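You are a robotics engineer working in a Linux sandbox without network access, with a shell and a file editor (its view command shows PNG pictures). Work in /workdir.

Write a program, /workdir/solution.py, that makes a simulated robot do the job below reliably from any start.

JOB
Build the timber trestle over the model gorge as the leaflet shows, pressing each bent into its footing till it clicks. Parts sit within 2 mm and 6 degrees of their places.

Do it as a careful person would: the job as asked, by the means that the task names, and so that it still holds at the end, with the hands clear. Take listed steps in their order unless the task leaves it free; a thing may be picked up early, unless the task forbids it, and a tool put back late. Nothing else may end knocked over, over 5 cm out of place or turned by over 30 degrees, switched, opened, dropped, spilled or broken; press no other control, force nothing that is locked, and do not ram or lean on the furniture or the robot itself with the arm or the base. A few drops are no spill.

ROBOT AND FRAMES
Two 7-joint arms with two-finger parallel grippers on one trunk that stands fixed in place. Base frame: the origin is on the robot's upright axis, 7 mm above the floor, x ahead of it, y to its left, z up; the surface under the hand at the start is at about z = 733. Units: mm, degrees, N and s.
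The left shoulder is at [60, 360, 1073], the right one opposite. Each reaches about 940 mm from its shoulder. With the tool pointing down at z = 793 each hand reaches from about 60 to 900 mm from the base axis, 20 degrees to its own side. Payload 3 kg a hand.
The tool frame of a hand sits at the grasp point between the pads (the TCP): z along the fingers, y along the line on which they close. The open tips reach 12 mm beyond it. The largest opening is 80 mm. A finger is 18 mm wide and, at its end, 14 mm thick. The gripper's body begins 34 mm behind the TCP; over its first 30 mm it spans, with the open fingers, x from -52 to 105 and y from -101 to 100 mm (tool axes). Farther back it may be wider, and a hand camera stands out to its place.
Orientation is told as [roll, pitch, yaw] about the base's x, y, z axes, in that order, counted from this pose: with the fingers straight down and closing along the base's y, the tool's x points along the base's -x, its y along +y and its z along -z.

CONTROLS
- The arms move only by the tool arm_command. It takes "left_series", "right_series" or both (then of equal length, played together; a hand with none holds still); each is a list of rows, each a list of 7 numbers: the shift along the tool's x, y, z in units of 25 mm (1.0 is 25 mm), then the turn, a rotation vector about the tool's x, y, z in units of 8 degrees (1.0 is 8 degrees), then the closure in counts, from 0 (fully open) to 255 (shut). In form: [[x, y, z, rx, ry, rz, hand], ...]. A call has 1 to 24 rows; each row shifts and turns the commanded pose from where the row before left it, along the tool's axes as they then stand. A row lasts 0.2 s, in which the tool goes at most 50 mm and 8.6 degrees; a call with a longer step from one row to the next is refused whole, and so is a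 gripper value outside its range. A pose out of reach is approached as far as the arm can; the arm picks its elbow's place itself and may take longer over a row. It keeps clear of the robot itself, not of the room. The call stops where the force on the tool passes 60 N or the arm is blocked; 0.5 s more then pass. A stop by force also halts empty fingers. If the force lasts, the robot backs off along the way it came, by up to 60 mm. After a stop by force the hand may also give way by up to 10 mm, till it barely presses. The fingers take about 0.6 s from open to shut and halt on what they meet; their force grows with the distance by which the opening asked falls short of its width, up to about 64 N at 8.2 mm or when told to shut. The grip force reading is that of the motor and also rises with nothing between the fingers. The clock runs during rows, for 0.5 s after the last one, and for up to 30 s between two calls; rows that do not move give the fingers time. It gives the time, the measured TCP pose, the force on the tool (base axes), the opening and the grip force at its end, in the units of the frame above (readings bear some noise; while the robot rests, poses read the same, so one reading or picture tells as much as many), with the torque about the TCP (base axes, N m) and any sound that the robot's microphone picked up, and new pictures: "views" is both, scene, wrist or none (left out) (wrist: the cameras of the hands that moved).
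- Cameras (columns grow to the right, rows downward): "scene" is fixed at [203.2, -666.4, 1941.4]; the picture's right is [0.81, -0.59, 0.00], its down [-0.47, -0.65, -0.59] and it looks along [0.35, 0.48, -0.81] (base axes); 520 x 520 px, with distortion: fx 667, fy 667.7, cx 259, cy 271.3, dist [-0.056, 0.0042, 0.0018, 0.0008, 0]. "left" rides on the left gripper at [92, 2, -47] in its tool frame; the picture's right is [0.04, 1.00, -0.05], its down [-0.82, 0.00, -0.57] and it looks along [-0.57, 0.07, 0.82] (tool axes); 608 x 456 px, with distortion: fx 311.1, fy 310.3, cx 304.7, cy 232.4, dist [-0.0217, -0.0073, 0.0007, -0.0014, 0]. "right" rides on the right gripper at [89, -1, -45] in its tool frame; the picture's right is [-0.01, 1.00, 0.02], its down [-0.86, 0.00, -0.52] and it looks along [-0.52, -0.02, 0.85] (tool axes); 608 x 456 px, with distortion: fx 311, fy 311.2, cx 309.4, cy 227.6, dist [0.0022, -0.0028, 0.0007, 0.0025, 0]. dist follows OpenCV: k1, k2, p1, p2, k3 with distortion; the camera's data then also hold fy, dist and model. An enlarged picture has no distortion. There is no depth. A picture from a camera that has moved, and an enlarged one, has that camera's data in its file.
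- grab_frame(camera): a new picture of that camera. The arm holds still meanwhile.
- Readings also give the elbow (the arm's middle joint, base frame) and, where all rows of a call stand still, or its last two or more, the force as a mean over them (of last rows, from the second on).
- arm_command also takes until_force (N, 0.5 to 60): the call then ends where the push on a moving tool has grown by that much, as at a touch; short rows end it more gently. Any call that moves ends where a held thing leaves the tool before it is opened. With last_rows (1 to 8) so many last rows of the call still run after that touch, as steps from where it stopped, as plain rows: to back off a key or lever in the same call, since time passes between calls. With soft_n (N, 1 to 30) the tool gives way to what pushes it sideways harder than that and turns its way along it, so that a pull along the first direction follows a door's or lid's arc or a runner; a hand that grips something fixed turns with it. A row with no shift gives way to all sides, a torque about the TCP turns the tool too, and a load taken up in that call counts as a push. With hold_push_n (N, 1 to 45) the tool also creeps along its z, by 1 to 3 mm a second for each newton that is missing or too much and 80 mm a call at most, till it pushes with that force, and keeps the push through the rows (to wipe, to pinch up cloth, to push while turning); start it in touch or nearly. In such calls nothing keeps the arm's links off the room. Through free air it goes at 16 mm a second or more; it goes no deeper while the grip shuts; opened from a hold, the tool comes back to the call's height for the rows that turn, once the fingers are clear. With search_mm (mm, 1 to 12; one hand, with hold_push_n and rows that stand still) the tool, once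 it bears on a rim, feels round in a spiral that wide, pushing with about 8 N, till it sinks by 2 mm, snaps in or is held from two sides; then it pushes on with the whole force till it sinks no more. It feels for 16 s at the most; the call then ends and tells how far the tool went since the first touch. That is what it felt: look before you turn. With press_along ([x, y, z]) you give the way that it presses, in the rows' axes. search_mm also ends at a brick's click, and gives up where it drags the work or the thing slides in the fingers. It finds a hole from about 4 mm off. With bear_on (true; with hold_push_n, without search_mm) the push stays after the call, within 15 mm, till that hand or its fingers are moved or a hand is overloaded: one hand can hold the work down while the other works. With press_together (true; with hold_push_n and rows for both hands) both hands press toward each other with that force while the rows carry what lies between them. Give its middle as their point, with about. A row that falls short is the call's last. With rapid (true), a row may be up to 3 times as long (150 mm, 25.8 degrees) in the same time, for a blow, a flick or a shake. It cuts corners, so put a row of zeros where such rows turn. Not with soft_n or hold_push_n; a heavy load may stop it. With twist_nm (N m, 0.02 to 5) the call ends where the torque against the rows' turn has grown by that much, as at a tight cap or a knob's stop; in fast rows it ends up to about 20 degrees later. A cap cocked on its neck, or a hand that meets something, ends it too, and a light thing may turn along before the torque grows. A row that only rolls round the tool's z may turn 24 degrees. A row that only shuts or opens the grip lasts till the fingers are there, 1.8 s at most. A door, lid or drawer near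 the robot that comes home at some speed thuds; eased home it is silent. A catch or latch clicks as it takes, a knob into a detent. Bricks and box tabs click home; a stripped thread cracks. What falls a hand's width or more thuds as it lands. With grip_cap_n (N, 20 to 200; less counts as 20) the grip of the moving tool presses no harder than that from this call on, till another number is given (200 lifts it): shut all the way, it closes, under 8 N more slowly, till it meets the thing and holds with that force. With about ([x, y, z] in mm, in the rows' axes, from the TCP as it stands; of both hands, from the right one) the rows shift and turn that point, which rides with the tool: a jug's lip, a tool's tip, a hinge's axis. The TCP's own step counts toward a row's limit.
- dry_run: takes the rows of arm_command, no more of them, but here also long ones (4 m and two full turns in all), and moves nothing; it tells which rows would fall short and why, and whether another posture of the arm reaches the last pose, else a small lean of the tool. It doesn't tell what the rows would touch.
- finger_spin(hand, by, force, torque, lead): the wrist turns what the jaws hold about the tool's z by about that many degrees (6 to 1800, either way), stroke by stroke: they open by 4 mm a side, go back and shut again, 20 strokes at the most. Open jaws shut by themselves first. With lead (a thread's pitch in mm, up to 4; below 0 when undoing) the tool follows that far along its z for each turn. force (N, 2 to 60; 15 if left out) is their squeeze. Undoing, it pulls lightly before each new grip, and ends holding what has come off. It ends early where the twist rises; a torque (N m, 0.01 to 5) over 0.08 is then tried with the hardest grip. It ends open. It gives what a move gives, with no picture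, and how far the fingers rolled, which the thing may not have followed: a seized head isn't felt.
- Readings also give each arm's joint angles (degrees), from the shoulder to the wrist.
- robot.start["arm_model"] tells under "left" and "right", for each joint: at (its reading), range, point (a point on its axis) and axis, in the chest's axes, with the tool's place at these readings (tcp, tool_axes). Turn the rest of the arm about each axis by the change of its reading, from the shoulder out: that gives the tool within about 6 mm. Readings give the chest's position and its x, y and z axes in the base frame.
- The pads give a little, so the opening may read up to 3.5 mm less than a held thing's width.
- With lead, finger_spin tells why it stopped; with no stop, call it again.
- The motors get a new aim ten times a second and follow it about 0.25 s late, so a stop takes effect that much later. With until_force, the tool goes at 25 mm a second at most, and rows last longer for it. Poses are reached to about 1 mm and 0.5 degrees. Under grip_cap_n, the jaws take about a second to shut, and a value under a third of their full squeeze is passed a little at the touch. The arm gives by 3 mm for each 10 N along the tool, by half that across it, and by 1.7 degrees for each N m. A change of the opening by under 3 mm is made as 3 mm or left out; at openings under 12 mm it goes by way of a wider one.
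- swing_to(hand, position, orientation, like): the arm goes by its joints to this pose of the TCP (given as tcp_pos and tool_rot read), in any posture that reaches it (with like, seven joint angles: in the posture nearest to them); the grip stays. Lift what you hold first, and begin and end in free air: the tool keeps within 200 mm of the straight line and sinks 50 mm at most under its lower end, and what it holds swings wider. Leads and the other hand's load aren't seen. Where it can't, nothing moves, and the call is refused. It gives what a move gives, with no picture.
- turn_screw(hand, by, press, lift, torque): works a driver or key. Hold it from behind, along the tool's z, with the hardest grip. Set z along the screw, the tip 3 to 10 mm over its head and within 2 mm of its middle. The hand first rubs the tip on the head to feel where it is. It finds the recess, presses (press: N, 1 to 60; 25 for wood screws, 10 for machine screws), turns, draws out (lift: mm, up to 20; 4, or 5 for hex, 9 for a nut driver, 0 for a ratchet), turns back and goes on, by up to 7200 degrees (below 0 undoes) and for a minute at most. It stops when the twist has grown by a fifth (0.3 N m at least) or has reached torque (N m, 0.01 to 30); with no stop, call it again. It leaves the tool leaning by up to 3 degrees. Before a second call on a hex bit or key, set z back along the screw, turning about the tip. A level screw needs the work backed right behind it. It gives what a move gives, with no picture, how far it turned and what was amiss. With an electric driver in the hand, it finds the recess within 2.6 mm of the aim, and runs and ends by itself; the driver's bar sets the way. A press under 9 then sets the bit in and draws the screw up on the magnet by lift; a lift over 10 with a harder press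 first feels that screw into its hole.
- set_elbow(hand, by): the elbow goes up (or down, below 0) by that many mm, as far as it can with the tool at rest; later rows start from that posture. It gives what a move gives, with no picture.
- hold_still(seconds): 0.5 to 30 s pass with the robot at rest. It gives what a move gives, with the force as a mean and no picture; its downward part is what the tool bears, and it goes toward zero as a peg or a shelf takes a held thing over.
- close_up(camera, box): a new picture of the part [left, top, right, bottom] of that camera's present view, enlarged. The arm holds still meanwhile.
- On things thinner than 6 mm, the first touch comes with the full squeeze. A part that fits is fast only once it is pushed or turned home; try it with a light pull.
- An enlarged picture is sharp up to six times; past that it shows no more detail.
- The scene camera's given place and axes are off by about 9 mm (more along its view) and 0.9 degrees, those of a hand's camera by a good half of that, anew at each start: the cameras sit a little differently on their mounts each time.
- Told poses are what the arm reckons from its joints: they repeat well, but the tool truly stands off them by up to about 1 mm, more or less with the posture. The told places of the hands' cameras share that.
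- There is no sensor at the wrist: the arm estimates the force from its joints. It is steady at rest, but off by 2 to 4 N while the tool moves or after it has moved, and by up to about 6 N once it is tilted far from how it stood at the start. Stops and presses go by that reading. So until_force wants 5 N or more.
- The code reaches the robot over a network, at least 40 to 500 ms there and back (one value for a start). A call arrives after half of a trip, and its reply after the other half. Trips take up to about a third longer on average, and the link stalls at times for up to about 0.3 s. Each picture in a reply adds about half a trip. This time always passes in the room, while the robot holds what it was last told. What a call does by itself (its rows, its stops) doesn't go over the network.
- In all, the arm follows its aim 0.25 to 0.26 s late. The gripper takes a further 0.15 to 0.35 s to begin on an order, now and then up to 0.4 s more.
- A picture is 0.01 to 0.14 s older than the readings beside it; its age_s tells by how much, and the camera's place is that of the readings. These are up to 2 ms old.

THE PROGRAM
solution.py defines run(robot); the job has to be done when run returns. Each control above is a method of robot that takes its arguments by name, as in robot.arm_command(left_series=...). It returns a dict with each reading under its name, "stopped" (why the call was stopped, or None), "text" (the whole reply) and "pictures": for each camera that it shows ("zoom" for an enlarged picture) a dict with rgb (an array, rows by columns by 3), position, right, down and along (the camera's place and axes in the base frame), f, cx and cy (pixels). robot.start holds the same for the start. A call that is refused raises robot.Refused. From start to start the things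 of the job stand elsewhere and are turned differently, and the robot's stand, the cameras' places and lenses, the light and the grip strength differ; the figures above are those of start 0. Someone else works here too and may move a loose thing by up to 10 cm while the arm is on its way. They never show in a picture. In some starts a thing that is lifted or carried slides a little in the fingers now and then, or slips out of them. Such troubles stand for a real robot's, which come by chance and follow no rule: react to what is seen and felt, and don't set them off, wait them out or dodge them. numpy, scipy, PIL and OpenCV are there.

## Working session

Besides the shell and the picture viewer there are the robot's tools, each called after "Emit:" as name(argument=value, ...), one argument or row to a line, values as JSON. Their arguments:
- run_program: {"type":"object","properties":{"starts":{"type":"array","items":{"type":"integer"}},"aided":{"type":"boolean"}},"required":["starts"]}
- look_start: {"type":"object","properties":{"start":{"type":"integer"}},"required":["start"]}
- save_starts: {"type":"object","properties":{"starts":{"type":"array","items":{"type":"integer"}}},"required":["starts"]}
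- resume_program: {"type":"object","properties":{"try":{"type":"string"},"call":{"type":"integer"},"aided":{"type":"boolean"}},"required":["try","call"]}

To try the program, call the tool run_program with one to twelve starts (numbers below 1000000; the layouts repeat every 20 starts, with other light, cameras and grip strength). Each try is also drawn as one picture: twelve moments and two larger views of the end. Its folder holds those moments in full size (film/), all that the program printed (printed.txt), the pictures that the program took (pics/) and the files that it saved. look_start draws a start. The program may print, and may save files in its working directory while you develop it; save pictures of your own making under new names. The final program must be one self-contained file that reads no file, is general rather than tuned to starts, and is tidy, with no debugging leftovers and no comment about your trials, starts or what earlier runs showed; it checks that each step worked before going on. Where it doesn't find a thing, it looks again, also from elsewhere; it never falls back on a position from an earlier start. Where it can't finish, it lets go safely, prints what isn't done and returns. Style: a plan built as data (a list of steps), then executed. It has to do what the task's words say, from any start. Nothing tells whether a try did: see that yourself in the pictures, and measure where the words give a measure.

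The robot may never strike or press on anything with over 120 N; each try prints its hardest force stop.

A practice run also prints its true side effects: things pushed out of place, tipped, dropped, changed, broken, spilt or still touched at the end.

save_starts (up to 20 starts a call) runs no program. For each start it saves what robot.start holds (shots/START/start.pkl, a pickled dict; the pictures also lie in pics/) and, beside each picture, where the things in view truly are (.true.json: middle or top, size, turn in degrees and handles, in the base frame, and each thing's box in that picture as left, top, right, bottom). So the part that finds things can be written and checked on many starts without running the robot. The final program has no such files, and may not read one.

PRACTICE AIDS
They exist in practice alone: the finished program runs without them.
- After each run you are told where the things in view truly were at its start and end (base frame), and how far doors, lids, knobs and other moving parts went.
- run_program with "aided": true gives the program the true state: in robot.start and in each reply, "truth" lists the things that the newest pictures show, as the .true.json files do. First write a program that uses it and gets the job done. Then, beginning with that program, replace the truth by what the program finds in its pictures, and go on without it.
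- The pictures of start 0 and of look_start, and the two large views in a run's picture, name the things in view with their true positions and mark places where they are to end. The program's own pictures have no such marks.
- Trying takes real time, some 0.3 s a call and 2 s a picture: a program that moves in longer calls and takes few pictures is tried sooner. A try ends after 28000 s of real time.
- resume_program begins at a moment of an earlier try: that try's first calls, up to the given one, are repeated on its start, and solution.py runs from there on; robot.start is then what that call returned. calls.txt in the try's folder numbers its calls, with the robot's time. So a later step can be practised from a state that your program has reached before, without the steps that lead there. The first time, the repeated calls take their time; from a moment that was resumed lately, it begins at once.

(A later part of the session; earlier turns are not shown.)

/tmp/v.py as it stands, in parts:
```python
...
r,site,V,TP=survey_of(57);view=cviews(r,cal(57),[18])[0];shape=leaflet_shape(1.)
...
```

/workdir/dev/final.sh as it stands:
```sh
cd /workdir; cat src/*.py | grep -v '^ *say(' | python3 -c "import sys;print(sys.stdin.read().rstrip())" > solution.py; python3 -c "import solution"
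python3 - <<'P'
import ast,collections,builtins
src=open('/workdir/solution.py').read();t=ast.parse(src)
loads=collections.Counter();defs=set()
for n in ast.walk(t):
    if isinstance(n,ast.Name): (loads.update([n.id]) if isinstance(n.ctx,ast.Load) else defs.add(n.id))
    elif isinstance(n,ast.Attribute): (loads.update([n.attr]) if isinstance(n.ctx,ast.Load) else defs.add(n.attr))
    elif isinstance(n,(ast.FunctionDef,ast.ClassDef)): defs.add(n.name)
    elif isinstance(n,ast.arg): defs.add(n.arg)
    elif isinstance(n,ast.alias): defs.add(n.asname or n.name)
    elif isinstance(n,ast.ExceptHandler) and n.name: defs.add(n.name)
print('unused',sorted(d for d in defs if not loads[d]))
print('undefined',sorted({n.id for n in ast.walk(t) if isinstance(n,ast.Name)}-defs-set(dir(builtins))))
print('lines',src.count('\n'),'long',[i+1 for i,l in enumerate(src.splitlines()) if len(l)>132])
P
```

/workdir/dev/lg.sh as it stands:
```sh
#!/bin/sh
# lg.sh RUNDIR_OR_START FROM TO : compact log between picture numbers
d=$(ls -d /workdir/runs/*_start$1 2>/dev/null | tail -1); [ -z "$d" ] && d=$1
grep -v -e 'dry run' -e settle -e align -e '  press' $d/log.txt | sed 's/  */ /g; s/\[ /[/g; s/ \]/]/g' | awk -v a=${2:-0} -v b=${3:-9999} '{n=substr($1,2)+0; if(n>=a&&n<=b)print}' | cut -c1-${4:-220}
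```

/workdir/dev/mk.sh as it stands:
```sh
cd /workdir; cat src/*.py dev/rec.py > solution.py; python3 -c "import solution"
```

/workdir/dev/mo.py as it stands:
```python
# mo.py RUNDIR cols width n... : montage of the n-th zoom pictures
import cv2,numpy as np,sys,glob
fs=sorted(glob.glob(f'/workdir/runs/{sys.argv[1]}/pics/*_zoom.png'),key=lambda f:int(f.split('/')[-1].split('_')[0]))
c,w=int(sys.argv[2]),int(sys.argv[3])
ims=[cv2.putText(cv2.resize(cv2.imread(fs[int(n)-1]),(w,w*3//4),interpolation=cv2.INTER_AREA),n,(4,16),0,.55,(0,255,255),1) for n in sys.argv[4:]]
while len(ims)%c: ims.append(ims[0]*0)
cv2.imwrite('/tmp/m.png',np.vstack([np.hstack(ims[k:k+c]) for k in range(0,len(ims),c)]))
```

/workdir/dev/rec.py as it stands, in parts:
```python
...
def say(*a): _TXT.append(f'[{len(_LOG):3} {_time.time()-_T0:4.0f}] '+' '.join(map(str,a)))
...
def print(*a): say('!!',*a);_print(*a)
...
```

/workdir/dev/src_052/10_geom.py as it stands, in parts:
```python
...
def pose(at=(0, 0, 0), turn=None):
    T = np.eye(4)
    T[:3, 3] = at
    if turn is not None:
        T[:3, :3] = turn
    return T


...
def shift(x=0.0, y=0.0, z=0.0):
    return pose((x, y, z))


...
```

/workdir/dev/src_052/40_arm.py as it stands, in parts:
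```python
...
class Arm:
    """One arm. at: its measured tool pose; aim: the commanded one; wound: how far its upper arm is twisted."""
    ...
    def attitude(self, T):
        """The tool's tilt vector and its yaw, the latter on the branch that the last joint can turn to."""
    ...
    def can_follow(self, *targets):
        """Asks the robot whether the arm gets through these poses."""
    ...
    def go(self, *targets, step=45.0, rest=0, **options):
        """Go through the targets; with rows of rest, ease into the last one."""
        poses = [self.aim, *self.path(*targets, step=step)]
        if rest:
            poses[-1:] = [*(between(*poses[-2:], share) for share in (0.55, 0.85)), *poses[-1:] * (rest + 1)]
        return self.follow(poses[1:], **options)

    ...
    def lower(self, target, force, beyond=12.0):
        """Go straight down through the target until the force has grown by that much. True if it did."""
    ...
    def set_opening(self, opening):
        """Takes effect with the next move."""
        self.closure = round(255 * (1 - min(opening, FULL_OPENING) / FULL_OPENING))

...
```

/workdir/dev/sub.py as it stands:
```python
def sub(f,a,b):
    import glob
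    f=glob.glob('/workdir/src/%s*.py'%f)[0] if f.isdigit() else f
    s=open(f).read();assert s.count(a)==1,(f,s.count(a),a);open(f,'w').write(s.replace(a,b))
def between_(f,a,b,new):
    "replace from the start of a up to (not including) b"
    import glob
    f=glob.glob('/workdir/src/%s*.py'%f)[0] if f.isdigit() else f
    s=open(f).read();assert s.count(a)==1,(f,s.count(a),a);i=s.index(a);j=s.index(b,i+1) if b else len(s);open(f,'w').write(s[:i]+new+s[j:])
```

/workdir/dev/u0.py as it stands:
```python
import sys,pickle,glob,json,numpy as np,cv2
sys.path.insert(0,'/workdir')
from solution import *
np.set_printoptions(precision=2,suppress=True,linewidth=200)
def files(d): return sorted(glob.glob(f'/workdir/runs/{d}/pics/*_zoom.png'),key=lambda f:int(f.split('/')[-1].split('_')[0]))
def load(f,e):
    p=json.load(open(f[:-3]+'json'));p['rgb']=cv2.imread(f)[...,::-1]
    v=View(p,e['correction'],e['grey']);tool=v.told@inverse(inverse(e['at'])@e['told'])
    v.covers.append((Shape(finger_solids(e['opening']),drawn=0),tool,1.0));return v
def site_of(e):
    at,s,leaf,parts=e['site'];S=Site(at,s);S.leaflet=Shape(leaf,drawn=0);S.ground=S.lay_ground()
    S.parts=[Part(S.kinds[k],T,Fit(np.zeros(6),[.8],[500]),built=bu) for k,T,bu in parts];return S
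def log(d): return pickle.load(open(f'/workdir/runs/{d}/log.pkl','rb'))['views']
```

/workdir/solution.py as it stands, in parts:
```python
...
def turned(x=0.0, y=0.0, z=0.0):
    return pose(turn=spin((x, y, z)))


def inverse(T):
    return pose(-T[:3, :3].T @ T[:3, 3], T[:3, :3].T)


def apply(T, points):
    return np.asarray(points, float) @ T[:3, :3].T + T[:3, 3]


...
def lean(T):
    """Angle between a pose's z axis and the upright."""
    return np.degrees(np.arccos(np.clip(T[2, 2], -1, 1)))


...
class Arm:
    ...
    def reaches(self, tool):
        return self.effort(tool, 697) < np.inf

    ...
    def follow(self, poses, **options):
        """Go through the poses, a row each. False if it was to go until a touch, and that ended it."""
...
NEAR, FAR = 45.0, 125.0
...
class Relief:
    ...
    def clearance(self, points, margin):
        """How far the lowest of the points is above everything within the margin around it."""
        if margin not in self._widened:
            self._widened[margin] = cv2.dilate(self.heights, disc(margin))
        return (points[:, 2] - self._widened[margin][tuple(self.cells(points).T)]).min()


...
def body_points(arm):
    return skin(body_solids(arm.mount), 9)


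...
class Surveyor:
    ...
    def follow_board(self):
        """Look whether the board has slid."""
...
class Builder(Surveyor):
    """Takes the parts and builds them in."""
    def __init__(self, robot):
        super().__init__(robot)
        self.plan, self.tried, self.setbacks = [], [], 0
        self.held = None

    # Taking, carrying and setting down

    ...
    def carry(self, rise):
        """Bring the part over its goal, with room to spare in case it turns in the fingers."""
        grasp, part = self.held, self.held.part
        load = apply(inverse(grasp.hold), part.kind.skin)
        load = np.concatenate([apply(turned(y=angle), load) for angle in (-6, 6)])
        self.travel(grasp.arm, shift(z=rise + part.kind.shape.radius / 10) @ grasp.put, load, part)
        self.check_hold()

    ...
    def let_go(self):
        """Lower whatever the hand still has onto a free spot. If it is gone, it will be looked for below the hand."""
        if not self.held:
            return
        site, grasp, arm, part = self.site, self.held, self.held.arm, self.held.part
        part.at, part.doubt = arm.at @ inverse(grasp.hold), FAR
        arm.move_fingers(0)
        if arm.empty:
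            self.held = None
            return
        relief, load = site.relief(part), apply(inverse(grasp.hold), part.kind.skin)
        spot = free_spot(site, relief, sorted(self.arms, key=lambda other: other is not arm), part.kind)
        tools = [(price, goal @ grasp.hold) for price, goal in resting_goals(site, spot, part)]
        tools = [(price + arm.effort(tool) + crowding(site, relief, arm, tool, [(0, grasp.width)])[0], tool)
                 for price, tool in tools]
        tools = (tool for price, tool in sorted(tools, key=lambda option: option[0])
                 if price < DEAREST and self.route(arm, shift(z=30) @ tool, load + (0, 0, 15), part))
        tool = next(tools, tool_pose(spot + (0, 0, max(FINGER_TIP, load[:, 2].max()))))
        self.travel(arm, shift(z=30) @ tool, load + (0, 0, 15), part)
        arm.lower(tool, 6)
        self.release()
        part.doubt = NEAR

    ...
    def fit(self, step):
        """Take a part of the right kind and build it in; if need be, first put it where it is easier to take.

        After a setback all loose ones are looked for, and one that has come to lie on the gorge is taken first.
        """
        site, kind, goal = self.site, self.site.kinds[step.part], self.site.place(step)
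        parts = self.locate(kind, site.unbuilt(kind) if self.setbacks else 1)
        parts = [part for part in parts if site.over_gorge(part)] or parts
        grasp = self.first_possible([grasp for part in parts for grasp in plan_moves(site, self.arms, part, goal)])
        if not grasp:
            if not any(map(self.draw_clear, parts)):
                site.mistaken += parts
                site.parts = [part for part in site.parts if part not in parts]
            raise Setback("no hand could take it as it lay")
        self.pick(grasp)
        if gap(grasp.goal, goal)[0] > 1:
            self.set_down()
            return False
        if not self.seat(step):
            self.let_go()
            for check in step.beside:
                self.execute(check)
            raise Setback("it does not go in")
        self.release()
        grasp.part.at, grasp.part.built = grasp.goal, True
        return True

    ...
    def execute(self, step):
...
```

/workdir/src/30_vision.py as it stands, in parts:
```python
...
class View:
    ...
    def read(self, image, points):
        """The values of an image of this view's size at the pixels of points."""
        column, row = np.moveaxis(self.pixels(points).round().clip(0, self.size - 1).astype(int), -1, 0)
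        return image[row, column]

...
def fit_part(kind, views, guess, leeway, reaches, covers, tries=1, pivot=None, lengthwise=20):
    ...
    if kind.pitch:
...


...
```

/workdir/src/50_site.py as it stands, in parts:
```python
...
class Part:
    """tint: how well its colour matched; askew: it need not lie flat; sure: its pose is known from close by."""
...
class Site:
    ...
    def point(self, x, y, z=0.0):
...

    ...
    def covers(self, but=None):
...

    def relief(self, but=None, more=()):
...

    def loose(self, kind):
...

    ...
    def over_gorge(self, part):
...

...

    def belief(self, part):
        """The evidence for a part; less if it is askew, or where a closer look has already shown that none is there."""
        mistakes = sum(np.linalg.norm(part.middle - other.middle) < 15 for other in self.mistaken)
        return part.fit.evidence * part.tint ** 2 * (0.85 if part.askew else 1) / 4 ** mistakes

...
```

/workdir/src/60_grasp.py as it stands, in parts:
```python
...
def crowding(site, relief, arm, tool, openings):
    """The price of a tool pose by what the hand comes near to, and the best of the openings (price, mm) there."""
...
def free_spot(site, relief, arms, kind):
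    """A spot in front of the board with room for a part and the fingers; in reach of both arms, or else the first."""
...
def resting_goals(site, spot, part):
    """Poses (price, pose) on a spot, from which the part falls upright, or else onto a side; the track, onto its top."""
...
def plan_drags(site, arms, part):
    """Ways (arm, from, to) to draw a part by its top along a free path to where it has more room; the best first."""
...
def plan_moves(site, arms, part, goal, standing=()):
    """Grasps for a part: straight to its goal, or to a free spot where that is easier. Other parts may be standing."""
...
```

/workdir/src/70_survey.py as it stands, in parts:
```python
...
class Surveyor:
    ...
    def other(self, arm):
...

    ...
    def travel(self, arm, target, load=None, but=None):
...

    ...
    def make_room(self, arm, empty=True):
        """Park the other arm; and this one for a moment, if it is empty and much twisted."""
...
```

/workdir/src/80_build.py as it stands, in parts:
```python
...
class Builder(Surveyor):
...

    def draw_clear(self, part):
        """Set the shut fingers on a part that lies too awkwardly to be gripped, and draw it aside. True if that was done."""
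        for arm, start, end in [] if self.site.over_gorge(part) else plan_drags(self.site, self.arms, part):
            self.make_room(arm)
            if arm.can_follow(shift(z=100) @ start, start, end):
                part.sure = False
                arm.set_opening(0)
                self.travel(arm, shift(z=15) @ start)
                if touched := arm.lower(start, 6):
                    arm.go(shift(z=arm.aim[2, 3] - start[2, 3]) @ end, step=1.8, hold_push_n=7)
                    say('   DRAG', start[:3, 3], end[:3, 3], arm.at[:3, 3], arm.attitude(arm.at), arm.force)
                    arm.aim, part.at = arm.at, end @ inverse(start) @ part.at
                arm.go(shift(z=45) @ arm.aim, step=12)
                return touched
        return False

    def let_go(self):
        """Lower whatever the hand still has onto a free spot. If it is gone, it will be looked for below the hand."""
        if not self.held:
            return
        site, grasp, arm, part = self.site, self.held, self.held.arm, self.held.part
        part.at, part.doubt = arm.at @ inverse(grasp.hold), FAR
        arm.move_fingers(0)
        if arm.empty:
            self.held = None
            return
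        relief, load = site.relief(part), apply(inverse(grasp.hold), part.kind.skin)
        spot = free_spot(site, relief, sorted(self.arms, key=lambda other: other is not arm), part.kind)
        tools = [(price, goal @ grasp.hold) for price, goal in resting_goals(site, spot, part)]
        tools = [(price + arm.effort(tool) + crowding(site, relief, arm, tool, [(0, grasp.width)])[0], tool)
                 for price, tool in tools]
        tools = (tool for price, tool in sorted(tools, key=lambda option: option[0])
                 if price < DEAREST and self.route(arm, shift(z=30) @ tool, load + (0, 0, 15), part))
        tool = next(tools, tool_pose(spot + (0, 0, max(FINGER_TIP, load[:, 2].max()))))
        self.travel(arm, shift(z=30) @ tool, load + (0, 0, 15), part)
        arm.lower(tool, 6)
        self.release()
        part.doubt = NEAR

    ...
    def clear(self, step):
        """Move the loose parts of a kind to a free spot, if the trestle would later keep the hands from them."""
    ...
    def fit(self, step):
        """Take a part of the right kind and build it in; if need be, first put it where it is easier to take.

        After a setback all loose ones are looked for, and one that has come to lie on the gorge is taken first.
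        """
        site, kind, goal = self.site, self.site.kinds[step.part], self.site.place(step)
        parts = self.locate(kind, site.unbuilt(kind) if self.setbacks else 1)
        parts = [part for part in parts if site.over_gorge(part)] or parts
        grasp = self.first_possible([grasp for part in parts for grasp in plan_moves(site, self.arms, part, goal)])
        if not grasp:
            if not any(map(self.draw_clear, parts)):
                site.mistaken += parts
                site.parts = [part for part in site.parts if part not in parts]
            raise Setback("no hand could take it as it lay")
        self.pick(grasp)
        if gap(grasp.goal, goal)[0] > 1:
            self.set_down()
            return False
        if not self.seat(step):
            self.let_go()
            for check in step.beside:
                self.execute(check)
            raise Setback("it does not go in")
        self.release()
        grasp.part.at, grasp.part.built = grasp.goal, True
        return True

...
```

```bash
cd /workdir && grep -c "no hand can" runs/*/printed.txt | grep -v ':0'; cat > dev/u5.py <<'E'
from u0 import *
V=log('055_start132');e=V[13];S=site_of(e);k=S.kinds['track'];tr=S.loose(k)[0]
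class R: pass
R.start=pickle.load(open('/workdir/shots/0/start.pkl','rb'))
arms=[Arm(R,n,[]) for n in ('left','right')]
g=plan_moves(S,arms,tr,pose(S.point(0,0,93),S.at[:3,:3]))[0];rel=S.relief(tr);spot=free_spot(S,rel,arms,k)
print(g.hold[:3,3],tr.at[2,3]-S.table)
for dz in (0,2): print(dz,[crowding(S,rel,g.arm,shift(z=dz)@G@g.hold,[(0,g.width)])[0] for p,G in resting_goals(S,spot,tr)])
E
sh dev/final.sh >/dev/null; cd dev; python3 u5.py; cd ..; python3 - <<'E'
exec(open('/workdir/dev/sub.py').read())
sub('80','crowding(site, relief, arm, tool, [(0, grasp.width)])[0], tool)','crowding(site, relief, arm, shift(z=2) @ tool, [(0, grasp.width)])[0], tool)')
between_('80','    def draw_clear(','    def let_go(','''    def draw_clear(self, part):
        """Set the shut fingers on a part that lies too awkwardly to be gripped, and draw it aside."""
        for arm, start, end in plan_drags(self.site, self.arms, part):
            self.make_room(arm)
            if arm.can_follow(shift(z=100) @ start, start, end):
                arm.set_opening(0)
                self.travel(arm, shift(z=15) @ start)
                if arm.lower(start, 6, 5):
                    arm.go(shift(z=arm.aim[2, 3] - start[2, 3]) @ end, step=1.8, hold_push_n=7)
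                    say('   DRAG', start[:3, 3], end[:3, 3], arm.at[:3, 3], arm.attitude(arm.at), arm.force)
                    arm.aim = arm.at
                arm.go(shift(z=45) @ arm.aim, step=12)
                return

''')
sub('80','''            if not any(map(self.draw_clear, parts)):
                site.mistaken += parts
                site.parts = [part for part in site.parts if part not in parts]
''','''            if confirmed := [part for part in parts if site.mistakes(part) and not site.over_gorge(part)]:
                self.draw_clear(confirmed[0])
            site.mistaken += parts
            site.parts = [part for part in site.parts if part not in parts]
''')
sub('80','''        After a setback all loose ones are looked for, and one that has come to lie on the gorge is taken first.
''','''        After a setback all loose ones are looked for, and one that has come to lie on the gorge is taken first.
        One that cannot be gripped is looked for anew; if it is found there again, it is drawn clear.
''')
sub('50','''    def belief(self, part):''','''    def mistakes(self, part):
        """How often a part at this spot has come to nothing."""
        return sum(np.linalg.norm(part.middle - other.middle) < 15 for other in self.mistaken)

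    def belief(self, part):''')
sub('50','''        mistakes = sum(np.linalg.norm(part.middle - other.middle) < 15 for other in self.mistaken)
        return part.fit.evidence * part.tint ** 2 * (0.85 if part.askew else 1) / 4 ** mistakes''','''        return part.fit.evidence * part.tint ** 2 * (0.85 if part.askew else 1) / 4 ** self.mistakes(part)''')
E
sh dev/final.sh
```

```text
runs/013_start2/printed.txt:8
runs/013_start7/printed.txt:10
runs/019_start10/printed.txt:4
runs/019_start14/printed.txt:12
runs/019_start18/printed.txt:11
runs/019_start3/printed.txt:11
runs/029_start95/printed.txt:11
runs/054_start132/printed.txt:12
[ 0.   -0.02 12.22] 0.24878434844686126
0 [inf, inf]
2 [0, 0]
unused ['_', '__str__', 'run']
undefined []
lines 2236 long []
```

```bash
cd /workdir
python3 - <<'E'
exec(open('/workdir/dev/sub.py').read())
sub('80','''        if not self.seat(step):
            self.let_go()
            for check in step.beside:
                self.execute(check)
''','''        if not self.seat(step):
''')
sub('80','''        parts = [part for part in parts if site.over_gorge(part)] or parts
''','''        if self.shaken and not any(map(site.over_gorge, parts)):
            self.shaken = False
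            for check in step.beside:
                self.execute(check)
            return self.fit(step)
        parts = [part for part in parts if site.over_gorge(part)] or parts
''')
sub('80','''        After a setback all loose ones are looked for, and one that has come to lie on the gorge is taken first.
        One that cannot be gripped is looked for anew; if it is found there again, it is drawn clear.
''','''        After a setback all loose ones are looked for, and one that has come to lie on the gorge is taken first.
        What a part may have shaken as it fell or jammed is checked again. A part that cannot be gripped is looked
        for anew; if it is found there once more, it is drawn clear.
''')
sub('80','''        self.held = None

    # Taking''','''        self.held, self.shaken = None, False

    # Taking''')
sub('80','''        part.at, part.doubt = arm.at @ inverse(grasp.hold), FAR
''','''        part.at, part.doubt, self.shaken = arm.at @ inverse(grasp.hold), FAR, True
''')
E
cat > dev/drop.py <<'E'

# ---- dev stress test: drop the track at random poses, let the program recover
class _Again(Exception): pass
_seat=Builder.seat
def _hook(b):
    rnd=np.random.default_rng(SEED);step=next(s for s in b.plan if str(s).startswith('fit the track'))
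    def seat(self,st):
        if st.part!='track': return _seat(self,st)
        g=self.held;S=self.site
        for _ in range(30):
            g.goal=pose(S.point(rnd.uniform(*XR),rnd.uniform(-90,30),rnd.uniform(115,135)),S.at[:3,:3])@turned(z=rnd.normal()*8)@turned(y=rnd.uniform(-35,35))@pose(turn=S.at[:3,:3].T@_G[0][:3,:3])
            if g.arm.reaches(g.put) and S.relief(g.part).clearance(apply(g.put,body_points(g.arm)),7)>0: break
        self.carry(0);g.arm.set_opening(45)
        say('DROP',apply(inverse(S.at),g.goal[:3,3]),lean(g.goal));g.arm.follow([g.arm.aim]*3);g.arm.go(shift(z=40)@g.arm.aim)
        raise _Again
    _G=[None]
    def seat2(self,st): _G[0]=self.held.goal;return seat(self,st)
    Builder.seat=seat2
    for k in range(N):
        try: b.execute(step)
        except _Again: b.let_go();b.follow_board()
    Builder.seat=_seat
RS=('053_start132',182,'fit the track in the middle',2,_hook)
E
sh dev/final.sh; sh dev/mk.sh && cat dev/rs.py dev/drop.py >> solution.py && echo 'SEED,N,XR=1,8,(-220,-20)' >> solution.py; python3 -c "import solution"
```

```text
unused ['_', '__str__', 'run']
undefined []
lines 2239 long []
```

Emit:
resume_program(
  try="052_start132",
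  call=574,
  aided=true,
)

```text
start 132: the program ran to its end; ended at 5302 s after 1408 calls; force stops 4, the hardest at 73 N; side effects: tr track was dropped, not set down; picture: runs/056_start132/film.png
truly, at the start (base frame, mm): stone abutment middle [809.0, 71.0, 756.0], turned -105.0 degrees; fire barrel platform middle [687.0, 297.0, 756.0], turned -56.0 degrees; stone abutment middle [806.0, -124.0, 756.0], turned 73.0 degrees; fire barrel platform middle [566.0, -73.0, 743.0], turned -81.0 degrees; stringer span middle [636.0, -126.0, 753.0], turned -87.0 degrees; stringer span middle [690.0, -123.0, 753.0], turned -87.0 degrees; stringer span middle [743.0, -120.0, 753.0], turned -87.0 degrees; bridge track middle [649.0, 103.0, 759.0], turned -87.0 degrees; short trestle bent middle [616.0, 355.0, 766.0], turned 85.0 degrees; medium trestle bent middle [749.0, 345.0, 776.0], turned 87.0 degrees; tall trestle bent middle [640.0, 285.0, 782.0], turned 93.0 degrees; medium trestle bent middle [720.0, 387.0, 776.0], turned 112.0 degrees; short trestle bent middle [638.0, 327.0, 766.0], turned 93.0 degrees; model gorge middle [727.0, 108.0, 780.0], turned -87.0 degrees; instant glue bottle middle [734.0, 533.0, 793.0], turned 112.0 degrees; trestle board middle [706.0, 107.0, 745.0], turned -87.0 degrees
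truly, at the end (base frame, mm): stone abutment middle [707.0, 254.0, 817.0], turned 91.0 degrees; fire barrel platform middle [678.0, 314.0, 756.0], turned -58.0 degrees; stone abutment middle [711.0, -5.0, 817.0], turned 91.0 degrees; fire barrel platform middle [556.0, -70.0, 743.0], turned -111.0 degrees; stringer span middle [708.0, 218.0, 831.0], turned -89.0 degrees; stringer span middle [709.0, 125.0, 831.0], turned -89.0 degrees; stringer span middle [710.0, 32.0, 831.0], turned -90.0 degrees; bridge track middle [657.0, 131.0, 756.0], turned 91.0 degrees; short trestle bent middle [710.0, 31.0, 809.0], turned 91.0 degrees; medium trestle bent middle [710.0, 78.0, 800.0], turned 91.0 degrees; tall trestle bent middle [709.0, 124.0, 794.0], turned 91.0 degrees; medium trestle bent middle [708.0, 171.0, 800.0], turned 91.0 degrees; short trestle bent middle [708.0, 218.0, 809.0], turned 91.0 degrees
Setback (fit the track in the middle): stopped in row 7 (left hand): the held thing left the tool; the commanded pose is now the measured one.
Setback (fit the track in the middle): no hand could take it as it lay.
Setback (fit the track in the middle): stopped in row 11 (left hand): the held thing left the tool; the commanded pose is now the measured one.
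Setback (fit the track in the middle): no hand could take it as it lay.
Setback (fit the track in the middle): no hand could take it as it lay.
Setback (fit the track in the middle): no hand could take it as it lay.
Setback (fit the track in the middle): no hand could take it as it lay.
Setback (fit the track in the middle): stopped in row 2 (right hand): the force on the tool passed its limit at 69 N (the readings are from after the stop); the commanded pose is now the measured one.
Setback (fit the track in the middle): stopped in row 3 (right hand): the force on the tool passed its limit at 73 N (the readings are from after the stop); the commanded pose is now the measured one.
Setback (fit the track in the middle): stopped in row 3 (right hand): the force on the tool passed its limit at 70 N (the readings are from after the stop); the commanded pose is now the measured one.
Setback (fit the track in the middle): stopped in row 3 (right hand): the force on the tool passed its limit at 70 N (the readings are from after the stop); the commanded pose is now the measured one.
Setback (fit the track in the middle): no hand could take it as it lay.
Setback (fit the track in the middle): no hand could take it as it lay.
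Setback (fit the track in the middle): no hand could take it as it lay.
Setback (fit the track in the middle): no hand could take it as it lay.
Setback (fit the track in the middle): no hand could take it as it lay.
Setback (fit the track in the middle): no hand could take it as it lay.
Setback (fit the track in the middle): no hand could take it as it lay.
Setback (fit the track in the middle): no hand could take it as it lay.
Setback (fit the track in the middle): no hand could take it as it lay.
Setback (fit the track in the middle): no hand could take it as it lay.
Setback (fit the track in the middle): no hand could take it as it lay.
Setback (fit the track in the middle): no hand could take it as it lay.
FAILED DEV TIME LIMIT
```

```bash
cd /workdir && sh dev/lg.sh 132 0 999 330 | grep -v -e opened -e pregrasp -e closed -e watcher -e unwind -e CHECK -e 'STEP check' -e CREPT -e 'set down' | sed 's/platf\[[^ ]* [^ ]* [^ ]*//g; s/Setback (fit the track in the middle)//; s/; the commanded pose is now the measured one//' | cut -c1-250 | head -120
```

```text
[0 1156] STEP fit the track in the middle
[3 1175] found track[501, -10, 737]L0:0.76 
[3 1182] GRASP track left 15 from [501. -10. 737.] 0 [0. -0. -87.] [0. 0. -87.] 31 12 to [726. 107. 833.] 0
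[4 1202] ** MOVE left stopped in row 7 (left hand): the held thing left the tool heard: thud [520. 6.5 884.] [611.92 116.89 884.1] [-1.63 -13.07 -97.11] [-0.3 2.9 0.2] 0.0 [14.0, 21.8, 23.8, 122.2, -16.5, 36.7, -39.3] []
[4 1202] !! : stopped in row 7 (left hand): the held thing left the tool.
[6 1216] board [0.03 0.96 0.] 0.04 0.89
[9 1235] found track[418, -12, 738]L0:0.84 
[12 1262] found track[418, -12, 738]L0:0.84 
[12 1270] no route right 1133 [645. -51. 1133.] 6
[12 1270] no route right 1110 [645. -51. 1133.] 6
[12 1270] no route right 1070 [645. -51. 1133.] 6
[12 1270] no route right 1131 [652. -56. 1131.] 6
[12 1270] no route right 1110 [652. -56. 1131.] 6
[12 1270] no route right 1070 [652. -56. 1131.] 6
[18 1315] GRASP track left 8 from [418. -12. 738.] 0 [-0. 0. -81.] [-0. -0. -87.] 31 12 to [727. 108. 833.] 0
[19 1334] DROP [-125.82 8.67 114.53] 33.07086207298521
[19 1337] ** MOVE left None heard: thud [594. 108.5 885.] [594.17 108.85 885.29] [3.53 -32.88 -83.78] [0.8 2.9 -0.5] 44.6 [13.9, 19.6, 8.9, 127.1, -80.1, 18.0, 12.9] []
[21 1351] board [-0.28 0.05 0.] 0.06 0.89
[21 1351] STEP fit the track in the middle
[24 1384] found track[639, 119, 756]L7:0.80  
[27 1425] found track[639, 118, 755]L10:0.81
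[27 1439] no route right 1133 [646. -50. 1133.] 5
[27 1439] no route right 1110 [646. -50. 1133.] 5
[27 1439] no route right 1070 [646. -50. 1133.] 5
[27 1439] no route right 1131 [653. -55. 1131.] 5
[27 1439] no route right 1110 [653. -55. 1131.] 5
[27 1439] no route right 1070 [653. -55. 1131.] 5
[33 1486] GRASP track right 136 rough from [639. 118. 755.] 10 [13. -6. -70.] [-8. -0. 93.] 31 27 to [490. 0. 734.] 0
[37 1560] found track[492, -15, 736]L8:0.82 
[37 1568] !! : no hand could take it as it lay.
[39 1595] board [6.61 4.15 -0.] 0.61 0.8
[45 1645] found track[493, -14, 741]L8:0.84  
[48 1675] found track[492, -16, 738]L0:0.82 
[48 1678] GRASP track left 8 from [492. -16. 738.] 0 [-0. 0. -85.] [-0. -0. -86.] 31 12 to [733. 112. 833.] 0
[49 1695] ** MOVE left stopped in row 11 (left hand): the held thing left the tool heard: thud [604.9 48.7 884.9] [667.96 84.81 885.13] [0.55 -13.77 -87.38] [-0.5 2. 0.7] 0.0 [11.6, 26.4, 19.1, 115.2, -22.5, 34.2, -40.3] []
[49 1695] !! : stopped in row 11 (left hand): the held thing left the tool.
[51 1708] board [-0.71 -0.36 0.] 0.03 0.86
[54 1730] found track[579, 35, 737]L180:0.93  
[57 1754] found track[579, 35, 737]L180:0.93 
[57 1762] no route right 1133 [651. -46. 1133.] 3
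[57 1762] no route right 1110 [651. -46. 1133.] 3
[57 1762] no route right 1070 [651. -46. 1133.] 3
[57 1762] no route right 1131 [658. -51. 1131.] 3
[57 1762] no route right 1110 [658. -51. 1131.] 3
[57 1762] no route right 1070 [658. -51. 1131.] 3
[63 1802] !! : no hand could take it as it lay.
[65 1818] board [-0.63 -0.42 0.] 0.02 0.87
[71 1861] found track[580, 34, 737]L180:0.89  
[74 1892] found track[580, 35, 737]L180:0.90 
[74 1927] DRAG [580.31 35.05 752.58] [577.57 74.96 752.58] [579.3 72.4 753.8] [-0.2 -0.01 3.8] [-1. 0.3 6.6]
[74 1930] !! : no hand could take it as it lay.
[76 1941] board [-0.73 -0.46 0.] 0.02 0.86
[82 1989] found track[578, 69, 737]L180:0.84  
[85 2012] found track[580, 70, 737]L180:0.84 
[85 2017] !! : no hand could take it as it lay.
[87 2036] board [-0.02 -0.2 0.] 0.02 0.88
[93 2076] found track[578, 69, 738]L180:0.85  
[96 2099] found track[580, 69, 737]L180:0.85 
[96 2124] DRAG [579.62 69.23 752.62] [557.29 102.42 752.62] [559.5 99.8 753.6] [-0.24 -0.16 -11.2] [2.1 -0.7 8.3]
[96 2126] !! : no hand could take it as it lay.
[98 2136] board [-0.55 -0.4 0.] 0.0 0.87
[104 2178] found track[559, 97, 738]L180:0.96  
[107 2207] found track[560, 98, 737]L180:0.97 
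[107 2219] GRASP track left 90 from [560. 98. 737.] 180 [30. 2. -86.] [-60. 0. -90.] 31 3 to [537. 0. 954.] 90
[108 2266] HANDOVER [537.8 8.3 966.4] [-59.8 -0.18 -89.72] [0.6 3.3 -0.5] [538.1 -8.1 906.2] [50.4 -0.13 89.44] [0.1 -2.5 1.6] 30.0 [0. -61.21 8.3] 47 (np.float64(0.3859914439544353), np.float64(0.7888761494535886))
[111 2339] found track[538, 110, 737]L0:0.77
[111 2349] GRASP track left 16 from [538. 110. 737.] 0 [0. -0. -86.] [-0. -0. -86.] 31 12 to [733. 112. 833.] 0
[112 2368] DROP [-120.21 -68.72 114.41] 16.63806614325745
[112 2370] ** MOVE left None heard: thud [614. 28.4 888.2] [614.03 28.58 888.17] [-0.7 -16.62 -92.33] [0.5 3.2 -0.4] 44.6 [21.8, 26.2, 9.3, 116.0, -27.3, 25.7, -39.2] []
[114 2386] board [-0.59 -0.25 0.] 0.02 0.88
[114 2386] STEP fit the track in the middle
[117 2404] found track[618, 36, 751]L0:0.83 
[120 2427] found track[618, 36, 751]L0:0.87 
[120 2433] no route right 1133 [651. -46. 1133.] 1
[120 2433] no route right 1110 [651. -46. 1133.] 1
[120 2433] no route right 1070 [651. -46. 1133.] 1
[120 2433] no route right 1131 [658. -51. 1131.] 1
[120 2433] no route right 1110 [658. -51. 1131.] 1
[120 2433] no route right 1070 [658. -51. 1131.] 1
[126 2474] GRASP track left 48 from [618. 36. 751.] 0 [-0. -0. -92.] [0. 0. 94.] 31 12 to [733. 112. 833.] 0
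[127 2506] DROP [-33.97 -79.26 116.75] 30.635529211234765
[129 2523] board [-0.63 -0.2 0.] 0.03 0.9
[129 2523] STEP fit the track in the middle
[132 2553] found track[661, 43, 758]L177:0.94 
[135 2583] found track[661, 42, 757]L177:0.96 
[135 2591] no route right 1133 [651. -46. 1133.] 2
[135 2591] no route right 1110 [651. -46. 1133.] 2
[135 2591] no route right 1070 [651. -46. 1133.] 2
[135 2591] no route right 1131 [658. -51. 1131.] 2
[135 2591] no route right 1110 [658. -51. 1131.] 2
[135 2591] no route right 1070 [658. -51. 1131.] 2
[141 2638] GRASP track right 90 from [661. 42. 757.] 177 [45. -3. -93.] [42. -0. 90.] 31 12 to [537. 0. 954.] 90
[142 2664] ** MOVE right None [665.6 -12.7 821.1] [658.2 -4.76 793.51] [44.9 -2.87 -93.15] [-10. -10.5 53.5] 42.6 [13.9, 42.8, 13.7, 101.0, 70.4, 30.8, 53.5] []
[142 2669] ** MOVE right stopped in row 2 (right hand): the force on the tool passed its limit at 69 N (the readings are from after the stop) [667.3 -12.8 821.1] [658.2 -4.76 793.51] [44.9 -2.87 -93.15] [-3.5 1.9 4.2] 42.8 [13.5, 42.6, 14.3, 101.3, 7
[142 2669] !! : stopped in row 2 (right hand): the force on the tool passed its limit at 69 N (the readings are from after the stop).
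[144 2685] board [-6.02 13.03 0.] 0.89 0.6
[147 2714] found track[654, 56, 757]L177:0.95 
[147 2726] GRASP track right 90 from [654. 56. 757.] 177 [45. -5. -94.] [42. -0. 90.] 31 12 to [531. 0. 954.] 90
[148 2754] ** MOVE right None [656.3 -11.8 820.4] [648.27 -10.61 794.4] [44.79 -4.5 -93.67] [1.3 -1.6 48.6] 43.5 [10.6, 42.2, 18.3, 103.4, 71.8, 27.3, 50.3] []
[148 2759] ** MOVE right stopped in row 3 (right hand): the force on the tool passed its limit at 73 N (the readings are from after the stop) [656.7 -12.5 820.7] [648.27 -10.61 794.4] [44.79 -4.5 -93.67] [-2.3 -0.6 2.2] 42.6 [10.3, 42.0, 18.7, 103.7,
[148 2759] !! : stopped in row 3 (right hand): the force on the tool passed its limit at 73 N (the readings are from after the stop).
[150 2779] board [-5.67 -0.04 0.] 0.61 0.74
[153 2810] found track[648, 57, 757]L177:0.94 
[153 2824] GRASP track right 90 from [648. 57. 757.] 177 [45. -4. -95.] [42. 0. 90.] 31 12 to [485. 0. 954.] 90
[154 2851] ** MOVE right None [650.2 -11.4 820.8] [641.49 -9.47 794.47] [44.78 -4.47 -94.59] [1.1 -1. 51.4] 43.5 [8.7, 42.0, 20.7, 104.6, 70.7, 25.9, 51.3] []
[154 2857] ** MOVE right stopped in row 3 (right hand): the force on the tool passed its limit at 70 N (the readings are from after the stop) [652.3 -12. 821.1] [641.49 -9.47 794.47] [44.78 -4.47 -94.59] [-3.7 -2.2 5.] 42.6 [8.5, 42.0, 21.2, 104.7, 7
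[154 2857] !! : stopped in row 3 (right hand): the force on the tool passed its limit at 70 N (the readings are from after the stop).
[156 2876] board [-5.75 -0.18 0.] 0.63 0.73
[159 2913] found track[642, 58, 757]L177:0.94 
[159 2930] GRASP track right 90 from [642. 58. 757.] 177 [45. -5. -95.] [42. -0. 90.] 31 12 to [489. 0. 954.] 90
[160 2957] ** MOVE right None [643.6 -11. 820.7] [634.3 -8.84 794.41] [44.72 -4.99 -95.07] [1.2 -1. 51.6] 43.5 [7.6, 41.6, 22.6, 106.0, 71.6, 24.1, 50.5] []
[160 2963] ** MOVE right stopped in row 3 (right hand): the force on the tool passed its limit at 70 N (the readings are from after the stop) [645.5 -12.6 821.7] [634.3 -8.84 794.41] [44.72 -4.99 -95.07] [-1. -0.7 5.1] 42.8 [7.1, 41.5, 23.1, 106.2, 7
[160 2963] !! : stopped in row 3 (right hand): the force on the tool passed its limit at 70 N (the readings are from after the stop).
[162 2981] board [-7.62 -0.42 0.] 0.84 0.66
[165 3020] found track[634, 58, 757]L177:0.94 
[165 3036] GRASP track right 90 from [634. 58. 757.] 177 [40. -5. -96.] [47. -0. 90.] 31 12 to [481. 0. 954.] 90
[166 3097] HANDOVER [481.2 2.1 1075.] [47.2 -0.06 90.11] [0.2 1.7 0.8] [481.7 8.8 969.1] [-49.8 -0.09 -89.9] [-1.7 3.4 -1.] 29.8 [0. 3.87 8.31] 23 (np.float64(1.5255720079303792), np.float64(0.24631878195267326))
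[169 3165] found track[481, 1, 738]L0:0.85 
[169 3167] GRASP track left 8 from [481. 1. 738.] 0 [0. -0. -90.] [-0. -0. -89.] 31 12 to [708. 125. 833.] 0
[170 3188] DROP [-85.29 11.45 117.94] 23.791706452764007
```

```bash
cd /workdir && sh dev/lg.sh 132 170 999 330 | grep -v -e opened -e pregrasp -e closed -e watcher -e unwind -e CHECK -e 'STEP check' -e CREPT -e 'set down' -e 'no route' -e board | sed 's/platf\[[^ ]* [^ ]* [^ ]*//g; s/Setback (fit the track in the middle)//; s/; the commanded pose is now the measured one//' | cut -c1-200 | head -44; sh dev/final.sh >/dev/null; cat > dev/u6.py <<'E'
from u0 import *
d='056_start132';V=log(d);F=files(d)
for n in (108,142,148,154,160,166):
    e=V[n-1];S=site_of(e);k=S.kinds['track'];tr=S.loose(k)[0];v=load(F[n-1],e)
    t=[x for x in e['truth'] if 'track' in str(x)][0]
    at,fit=fit_part(k,[v],tr.at,(1,1,.3,.08,.08,.4),(2.5,1.5,1,.6),S.covers(tr),tries=3)
    print(n,tr.middle,Part(k,at).middle,t['middle'],fit.score)
E
cd dev; python3 u6.py; cd ..; python3 dev/mo.py 056_start132 3 500 142 175 190
```

```text
[170 3188] DROP [-85.29 11.45 117.94] 23.791706452764007
[170 3190] ** MOVE left None heard: thud [627.9 134.7 890.7] [628.25 134.89 890.67] [-0.21 23.79 -89.61] [-0.4 1.7 0.4] 44.6 [0.3, 38.3, 23.2, 91.3, -5.5, 75.2, -65.5] []
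[172 3205] STEP fit the track in the middle
[175 3225] found track[623, 134, 758]L0:0.82  
[178 3248] found track[623, 134, 758]L0:0.81
[184 3303] GRASP track left 78 from [623. 134. 758.] 0 [-40. 0. 90.] [-40. -1. 91.] 31 8 to [708. 125. 833.] 0
[185 3340] DROP [-109.8 -26.68 120.92] 22.373870551302733
[185 3341] ** MOVE left None heard: thud [610.5 230.1 890.9] [610.22 230.46 891.06] [-39.84 20.73 95.14] [-0.9 2.5 -0.4] 44.8 [7.2, 29.0, -6.2, 108.0, 44.6, 73.7, 71.2] []
[187 3355] STEP fit the track in the middle
[190 3388] found track[593, 94, 755]L8:0.86  
[193 3430] found track[593, 95, 754]L6:0.85 
[199 3493] GRASP track left 58 from [593. 95. 754.] 6 [4. -6. -95.] [4. 0. -89.] 31 12 to [708. 125. 833.] 0
[200 3516] DROP [-77.48 4.14 110.48] 21.607325624702174
[200 3518] ** MOVE left None heard: thud [642.5 -7.7 881.5] [642.73 -7.69 881.79] [6.52 -20.95 -82.45] [-0.7 3.1 -0.4] 44.5 [47.1, 33.7, -14.2, 105.4, -19.8, 29.8, -30.3] []
[202 3533] STEP fit the track in the middle
[205 3568] found track[657, 131, 755]L147:0.88  
[208 3616] found track[657, 131, 755]L147:0.91
[214 3680] !! : no hand could take it as it lay.
[222 3775] found track[657, 131, 756]L147:0.88  
[225 3830] found track[657, 132, 755]L147:0.89
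[225 3832] !! : no hand could take it as it lay.
[233 3940] found track[657, 131, 756]L147:0.88  
[236 3996] found track[657, 131, 755]L147:0.90
[236 3998] !! : no hand could take it as it lay.
[244 4108] found track[657, 131, 756]L147:0.88  
[247 4175] found track[657, 131, 755]L147:0.92
[247 4177] !! : no hand could take it as it lay.
[255 4285] found track[657, 131, 756]L147:0.88  
[258 4346] found track[657, 131, 755]L147:0.91
[258 4347] !! : no hand could take it as it lay.
[266 4448] found track[657, 131, 756]L147:0.88  
[269 4504] found track[657, 132, 755]L147:0.91
[269 4506] !! : no hand could take it as it lay.
[277 4604] found track[657, 131, 756]L147:0.88  
[280 4661] found track[657, 131, 755]L147:0.90
[280 4662] !! : no hand could take it as it lay.
[288 4768] found track[657, 131, 756]L148:0.88  
[291 4836] found track[657, 132, 755]L147:0.90
[291 4837] !! : no hand could take it as it lay.
[299 4934] found track[657, 131, 756]L147:0.88  
[302 4986] found track[657, 131, 755]L147:0.92
[302 4987] !! : no hand could take it as it lay.
[310 5074] found track[657, 131, 756]L147:0.88  
[313 5125] found track[657, 131, 755]L147:0.91Traceback (most recent call last):
  File "/workdir/dev/u6.py", line 7, in <module>
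    print(n,tr.middle,Part(k,at).middle,t['middle'],fit.score)
                                        ~^^^^^^^^^^
KeyError: 'middle'
```

View /tmp/m.png

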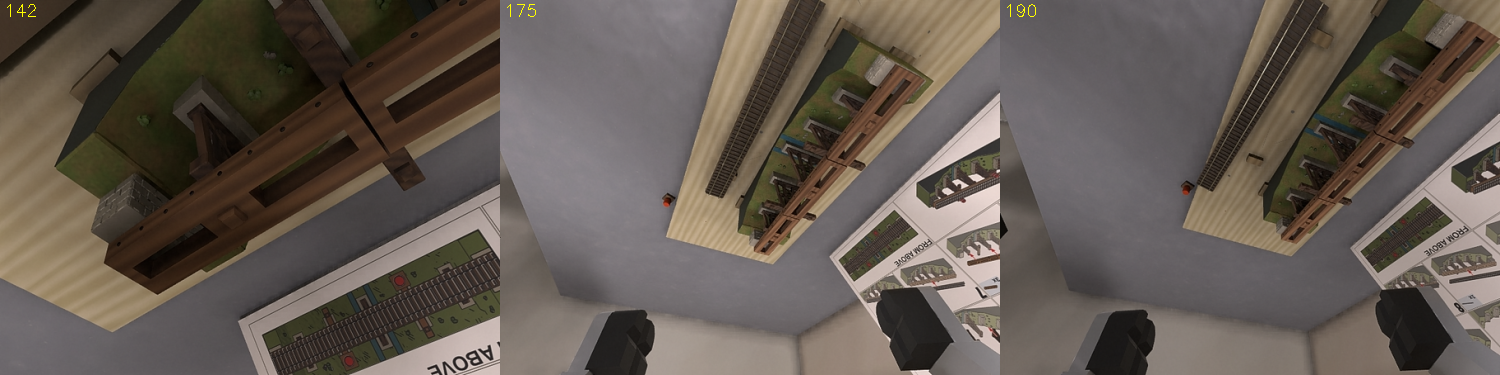

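```bash
cd /workdir/dev && sed -i "s/t=\[x for x in e\['truth'\] if 'track' in str(x)\]\[0\]/t=[x for x in e['truth'] if 'bridge track' in str(x)]/; s/t\['middle'\]/str(t)[:110]/" u6.py && python3 u6.py; cd ..; grep -n -A3 "GRASP track right 90" runs/056_start132/log.txt | sed 's/  */ /g' | cut -c1-170 | head -24
```

```text
108 [559.86  97.69 736.89] [560.67  85.85 736.92] [{'name': 'bridge track', 'centre': [559.0, 97.0, 738.0], 'size': [278.0, 31.0, 8.0], 'yaw': 94.0, 'tilt': 180 0.20607893120180032
142 [660.62  42.43 756.81] [660.48  42.43 756.81] [{'name': 'bridge track', 'centre': [661.0, 42.0, 758.0], 'size': [278.0, 31.0, 8.0], 'yaw': 87.0, 'tilt': 177 0.52
148 [654.26  55.99 756.78] [654.37  56.02 756.82] [{'name': 'bridge track', 'centre': [654.0, 56.0, 758.0], 'size': [278.0, 31.0, 8.0], 'yaw': 86.0, 'tilt': 177 0.9569892473118279
154 [648.02  57.07 756.82] [648.11  57.17 756.87] [{'name': 'bridge track', 'centre': [648.0, 57.0, 758.0], 'size': [278.0, 31.0, 8.0], 'yaw': 85.0, 'tilt': 177 0.9247311827956989
160 [641.74  57.62 756.8 ] [641.87  57.57 756.77] [{'name': 'bridge track', 'centre': [641.0, 57.0, 758.0], 'size': [278.0, 31.0, 8.0], 'yaw': 84.0, 'tilt': 177 0.9569892473118279
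166 [633.72  58.41 756.85] [633.72  58.51 756.93] [{'name': 'bridge track', 'centre': [633.0, 58.0, 758.0], 'size': [278.0, 31.0, 8.0], 'yaw': 84.0, 'tilt': 177 0.9569892473118279
209:[141 2638] GRASP track right 90 from [661. 42. 757.] 177 [ 45. -3. -93.] [42. -0. 90.] 31 12 to [537. 0. 954.] 90
210-[142 2650] pregrasp 50 [ 0.01 0.13 0.26 -0.01 0. -0.01] 0.99
211-[142 2664] ** MOVE right None [665.6 -12.7 821.1] [658.2 -4.76 793.51] [ 44.9 -2.87 -93.15] [-10. -10.5 53.5] 42.6 [13.9, 42.8, 13.7, 101.0, 70.4, 30.8, 53.5] []
212-[142 2664] settle [ 7.4 -7.94 27.59] 4.02
--
217:[147 2726] GRASP track right 90 from [654. 56. 757.] 177 [ 45. -5. -94.] [42. -0. 90.] 31 12 to [531. 0. 954.] 90
218-[148 2741] pregrasp 50 [ 0.01 0.13 0.25 -0. 0. 0. ] 0.99
219-[148 2754] ** MOVE right None [656.3 -11.8 820.4] [648.27 -10.61 794.4 ] [ 44.79 -4.5 -93.67] [ 1.3 -1.6 48.6] 43.5 [10.6, 42.2, 18.3, 103.4, 71.8, 27.3, 50.3] []
220-[148 2754] settle [ 8.03 -1.19 26. ] 4.07
--
225:[153 2824] GRASP track right 90 from [648. 57. 757.] 177 [ 45. -4. -95.] [42. 0. 90.] 31 12 to [485. 0. 954.] 90
226-[154 2838] pregrasp 50 [ 0.01 0.13 0.26 -0. 0. 0. ] 1.0
227-[154 2851] ** MOVE right None [650.2 -11.4 820.8] [641.49 -9.47 794.47] [ 44.78 -4.47 -94.59] [ 1.1 -1. 51.4] 43.5 [8.7, 42.0, 20.7, 104.6, 70.7, 25.9, 51.3] []
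228-[154 2851] settle [ 8.71 -1.93 26.33] 4.1
--
233:[159 2930] GRASP track right 90 from [642. 58. 757.] 177 [ 45. -5. -95.] [42. -0. 90.] 31 12 to [489. 0. 954.] 90
234-[160 2944] pregrasp 50 [ 0.01 0.13 0.25 -0. 0. -0. ] 1.0
235-[160 2957] ** MOVE right None [643.6 -11. 820.7] [634.3 -8.84 794.41] [ 44.72 -4.99 -95.07] [ 1.2 -1. 51.6] 43.5 [7.6, 41.6, 22.6, 106.0, 71.6, 24.1, 50.5] []
236-[160 2957] settle [ 9.3 -2.16 26.29] 4.03
--
241:[165 3036] GRASP track right 90 from [634. 58. 757.] 177 [ 40. -5. -96.] [47. -0. 90.] 31 12 to [481. 0. 954.] 90
242-[166 3044] pregrasp 50 [ 0.01 0.11 0.27 -0.02 0. -0. ] 0.75
243-[166 3046] settle [ 0.88 -0.46 0.09] 0.32
244-[166 3048] settle [ 0.08 0.04 -0.21] 0.19
```

```bash
cd /workdir/dev && cat > u6.py <<'E'
from u0 import *
d='056_start132';V=log(d);F=files(d);print(len(V),len(F),F[0],F[-1])
P=np.array([json.load(open(f[:-3]+'json'))['position'] for f in F])
for n in (108,142,148,154,160,166):
    e=V[n-1];S=site_of(e);k=S.kinds['track'];tr=S.loose(k)[0]
    dist=np.linalg.norm(P-e['told'][:3,3],axis=1);j=dist.argmin()
    cam=e['told']@e['correction']
    print(n,j+1,dist[j],tr.middle,[(Part(k,cam@T).middle,round(s,2)) for r,T,s in e['fits']])
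E
python3 u6.py
```

```text
335 336 /workdir/runs/056_start132/pics/634_zoom.png /workdir/runs/056_start132/pics/2065_zoom.png
108 109 0.0 [559.86  97.69 736.89] [(array([559.05,  96.96, 737.16]), 1.0), (array([559.06,  96.82, 737.38]), 1.0)]
142 143 0.0 [660.62  42.43 756.81] [(array([661.15,  42.53, 757.07]), 0.99), (array([662.29,  62.25, 756.44]), 0.99)]
148 149 0.0 [654.26  55.99 756.78] [(array([654.22,  56.12, 757.04]), 0.99), (array([654.23,  56.25, 757.29]), 0.99)]
154 155 0.0 [648.02  57.07 756.82] [(array([647.73,  57.23, 757.08]), 0.99), (array([647.74,  57.36, 757.34]), 1.0)]
160 161 0.0 [641.74  57.62 756.8 ] [(array([641.27,  57.8 , 757.06]), 0.99), (array([641.27,  57.93, 757.31]), 1.0)]
166 167 0.0 [633.72  58.41 756.85] [(array([633.6 ,  59.09, 757.08]), 0.97), (array([633.44,  57.7 , 757.41]), 0.75)]
```

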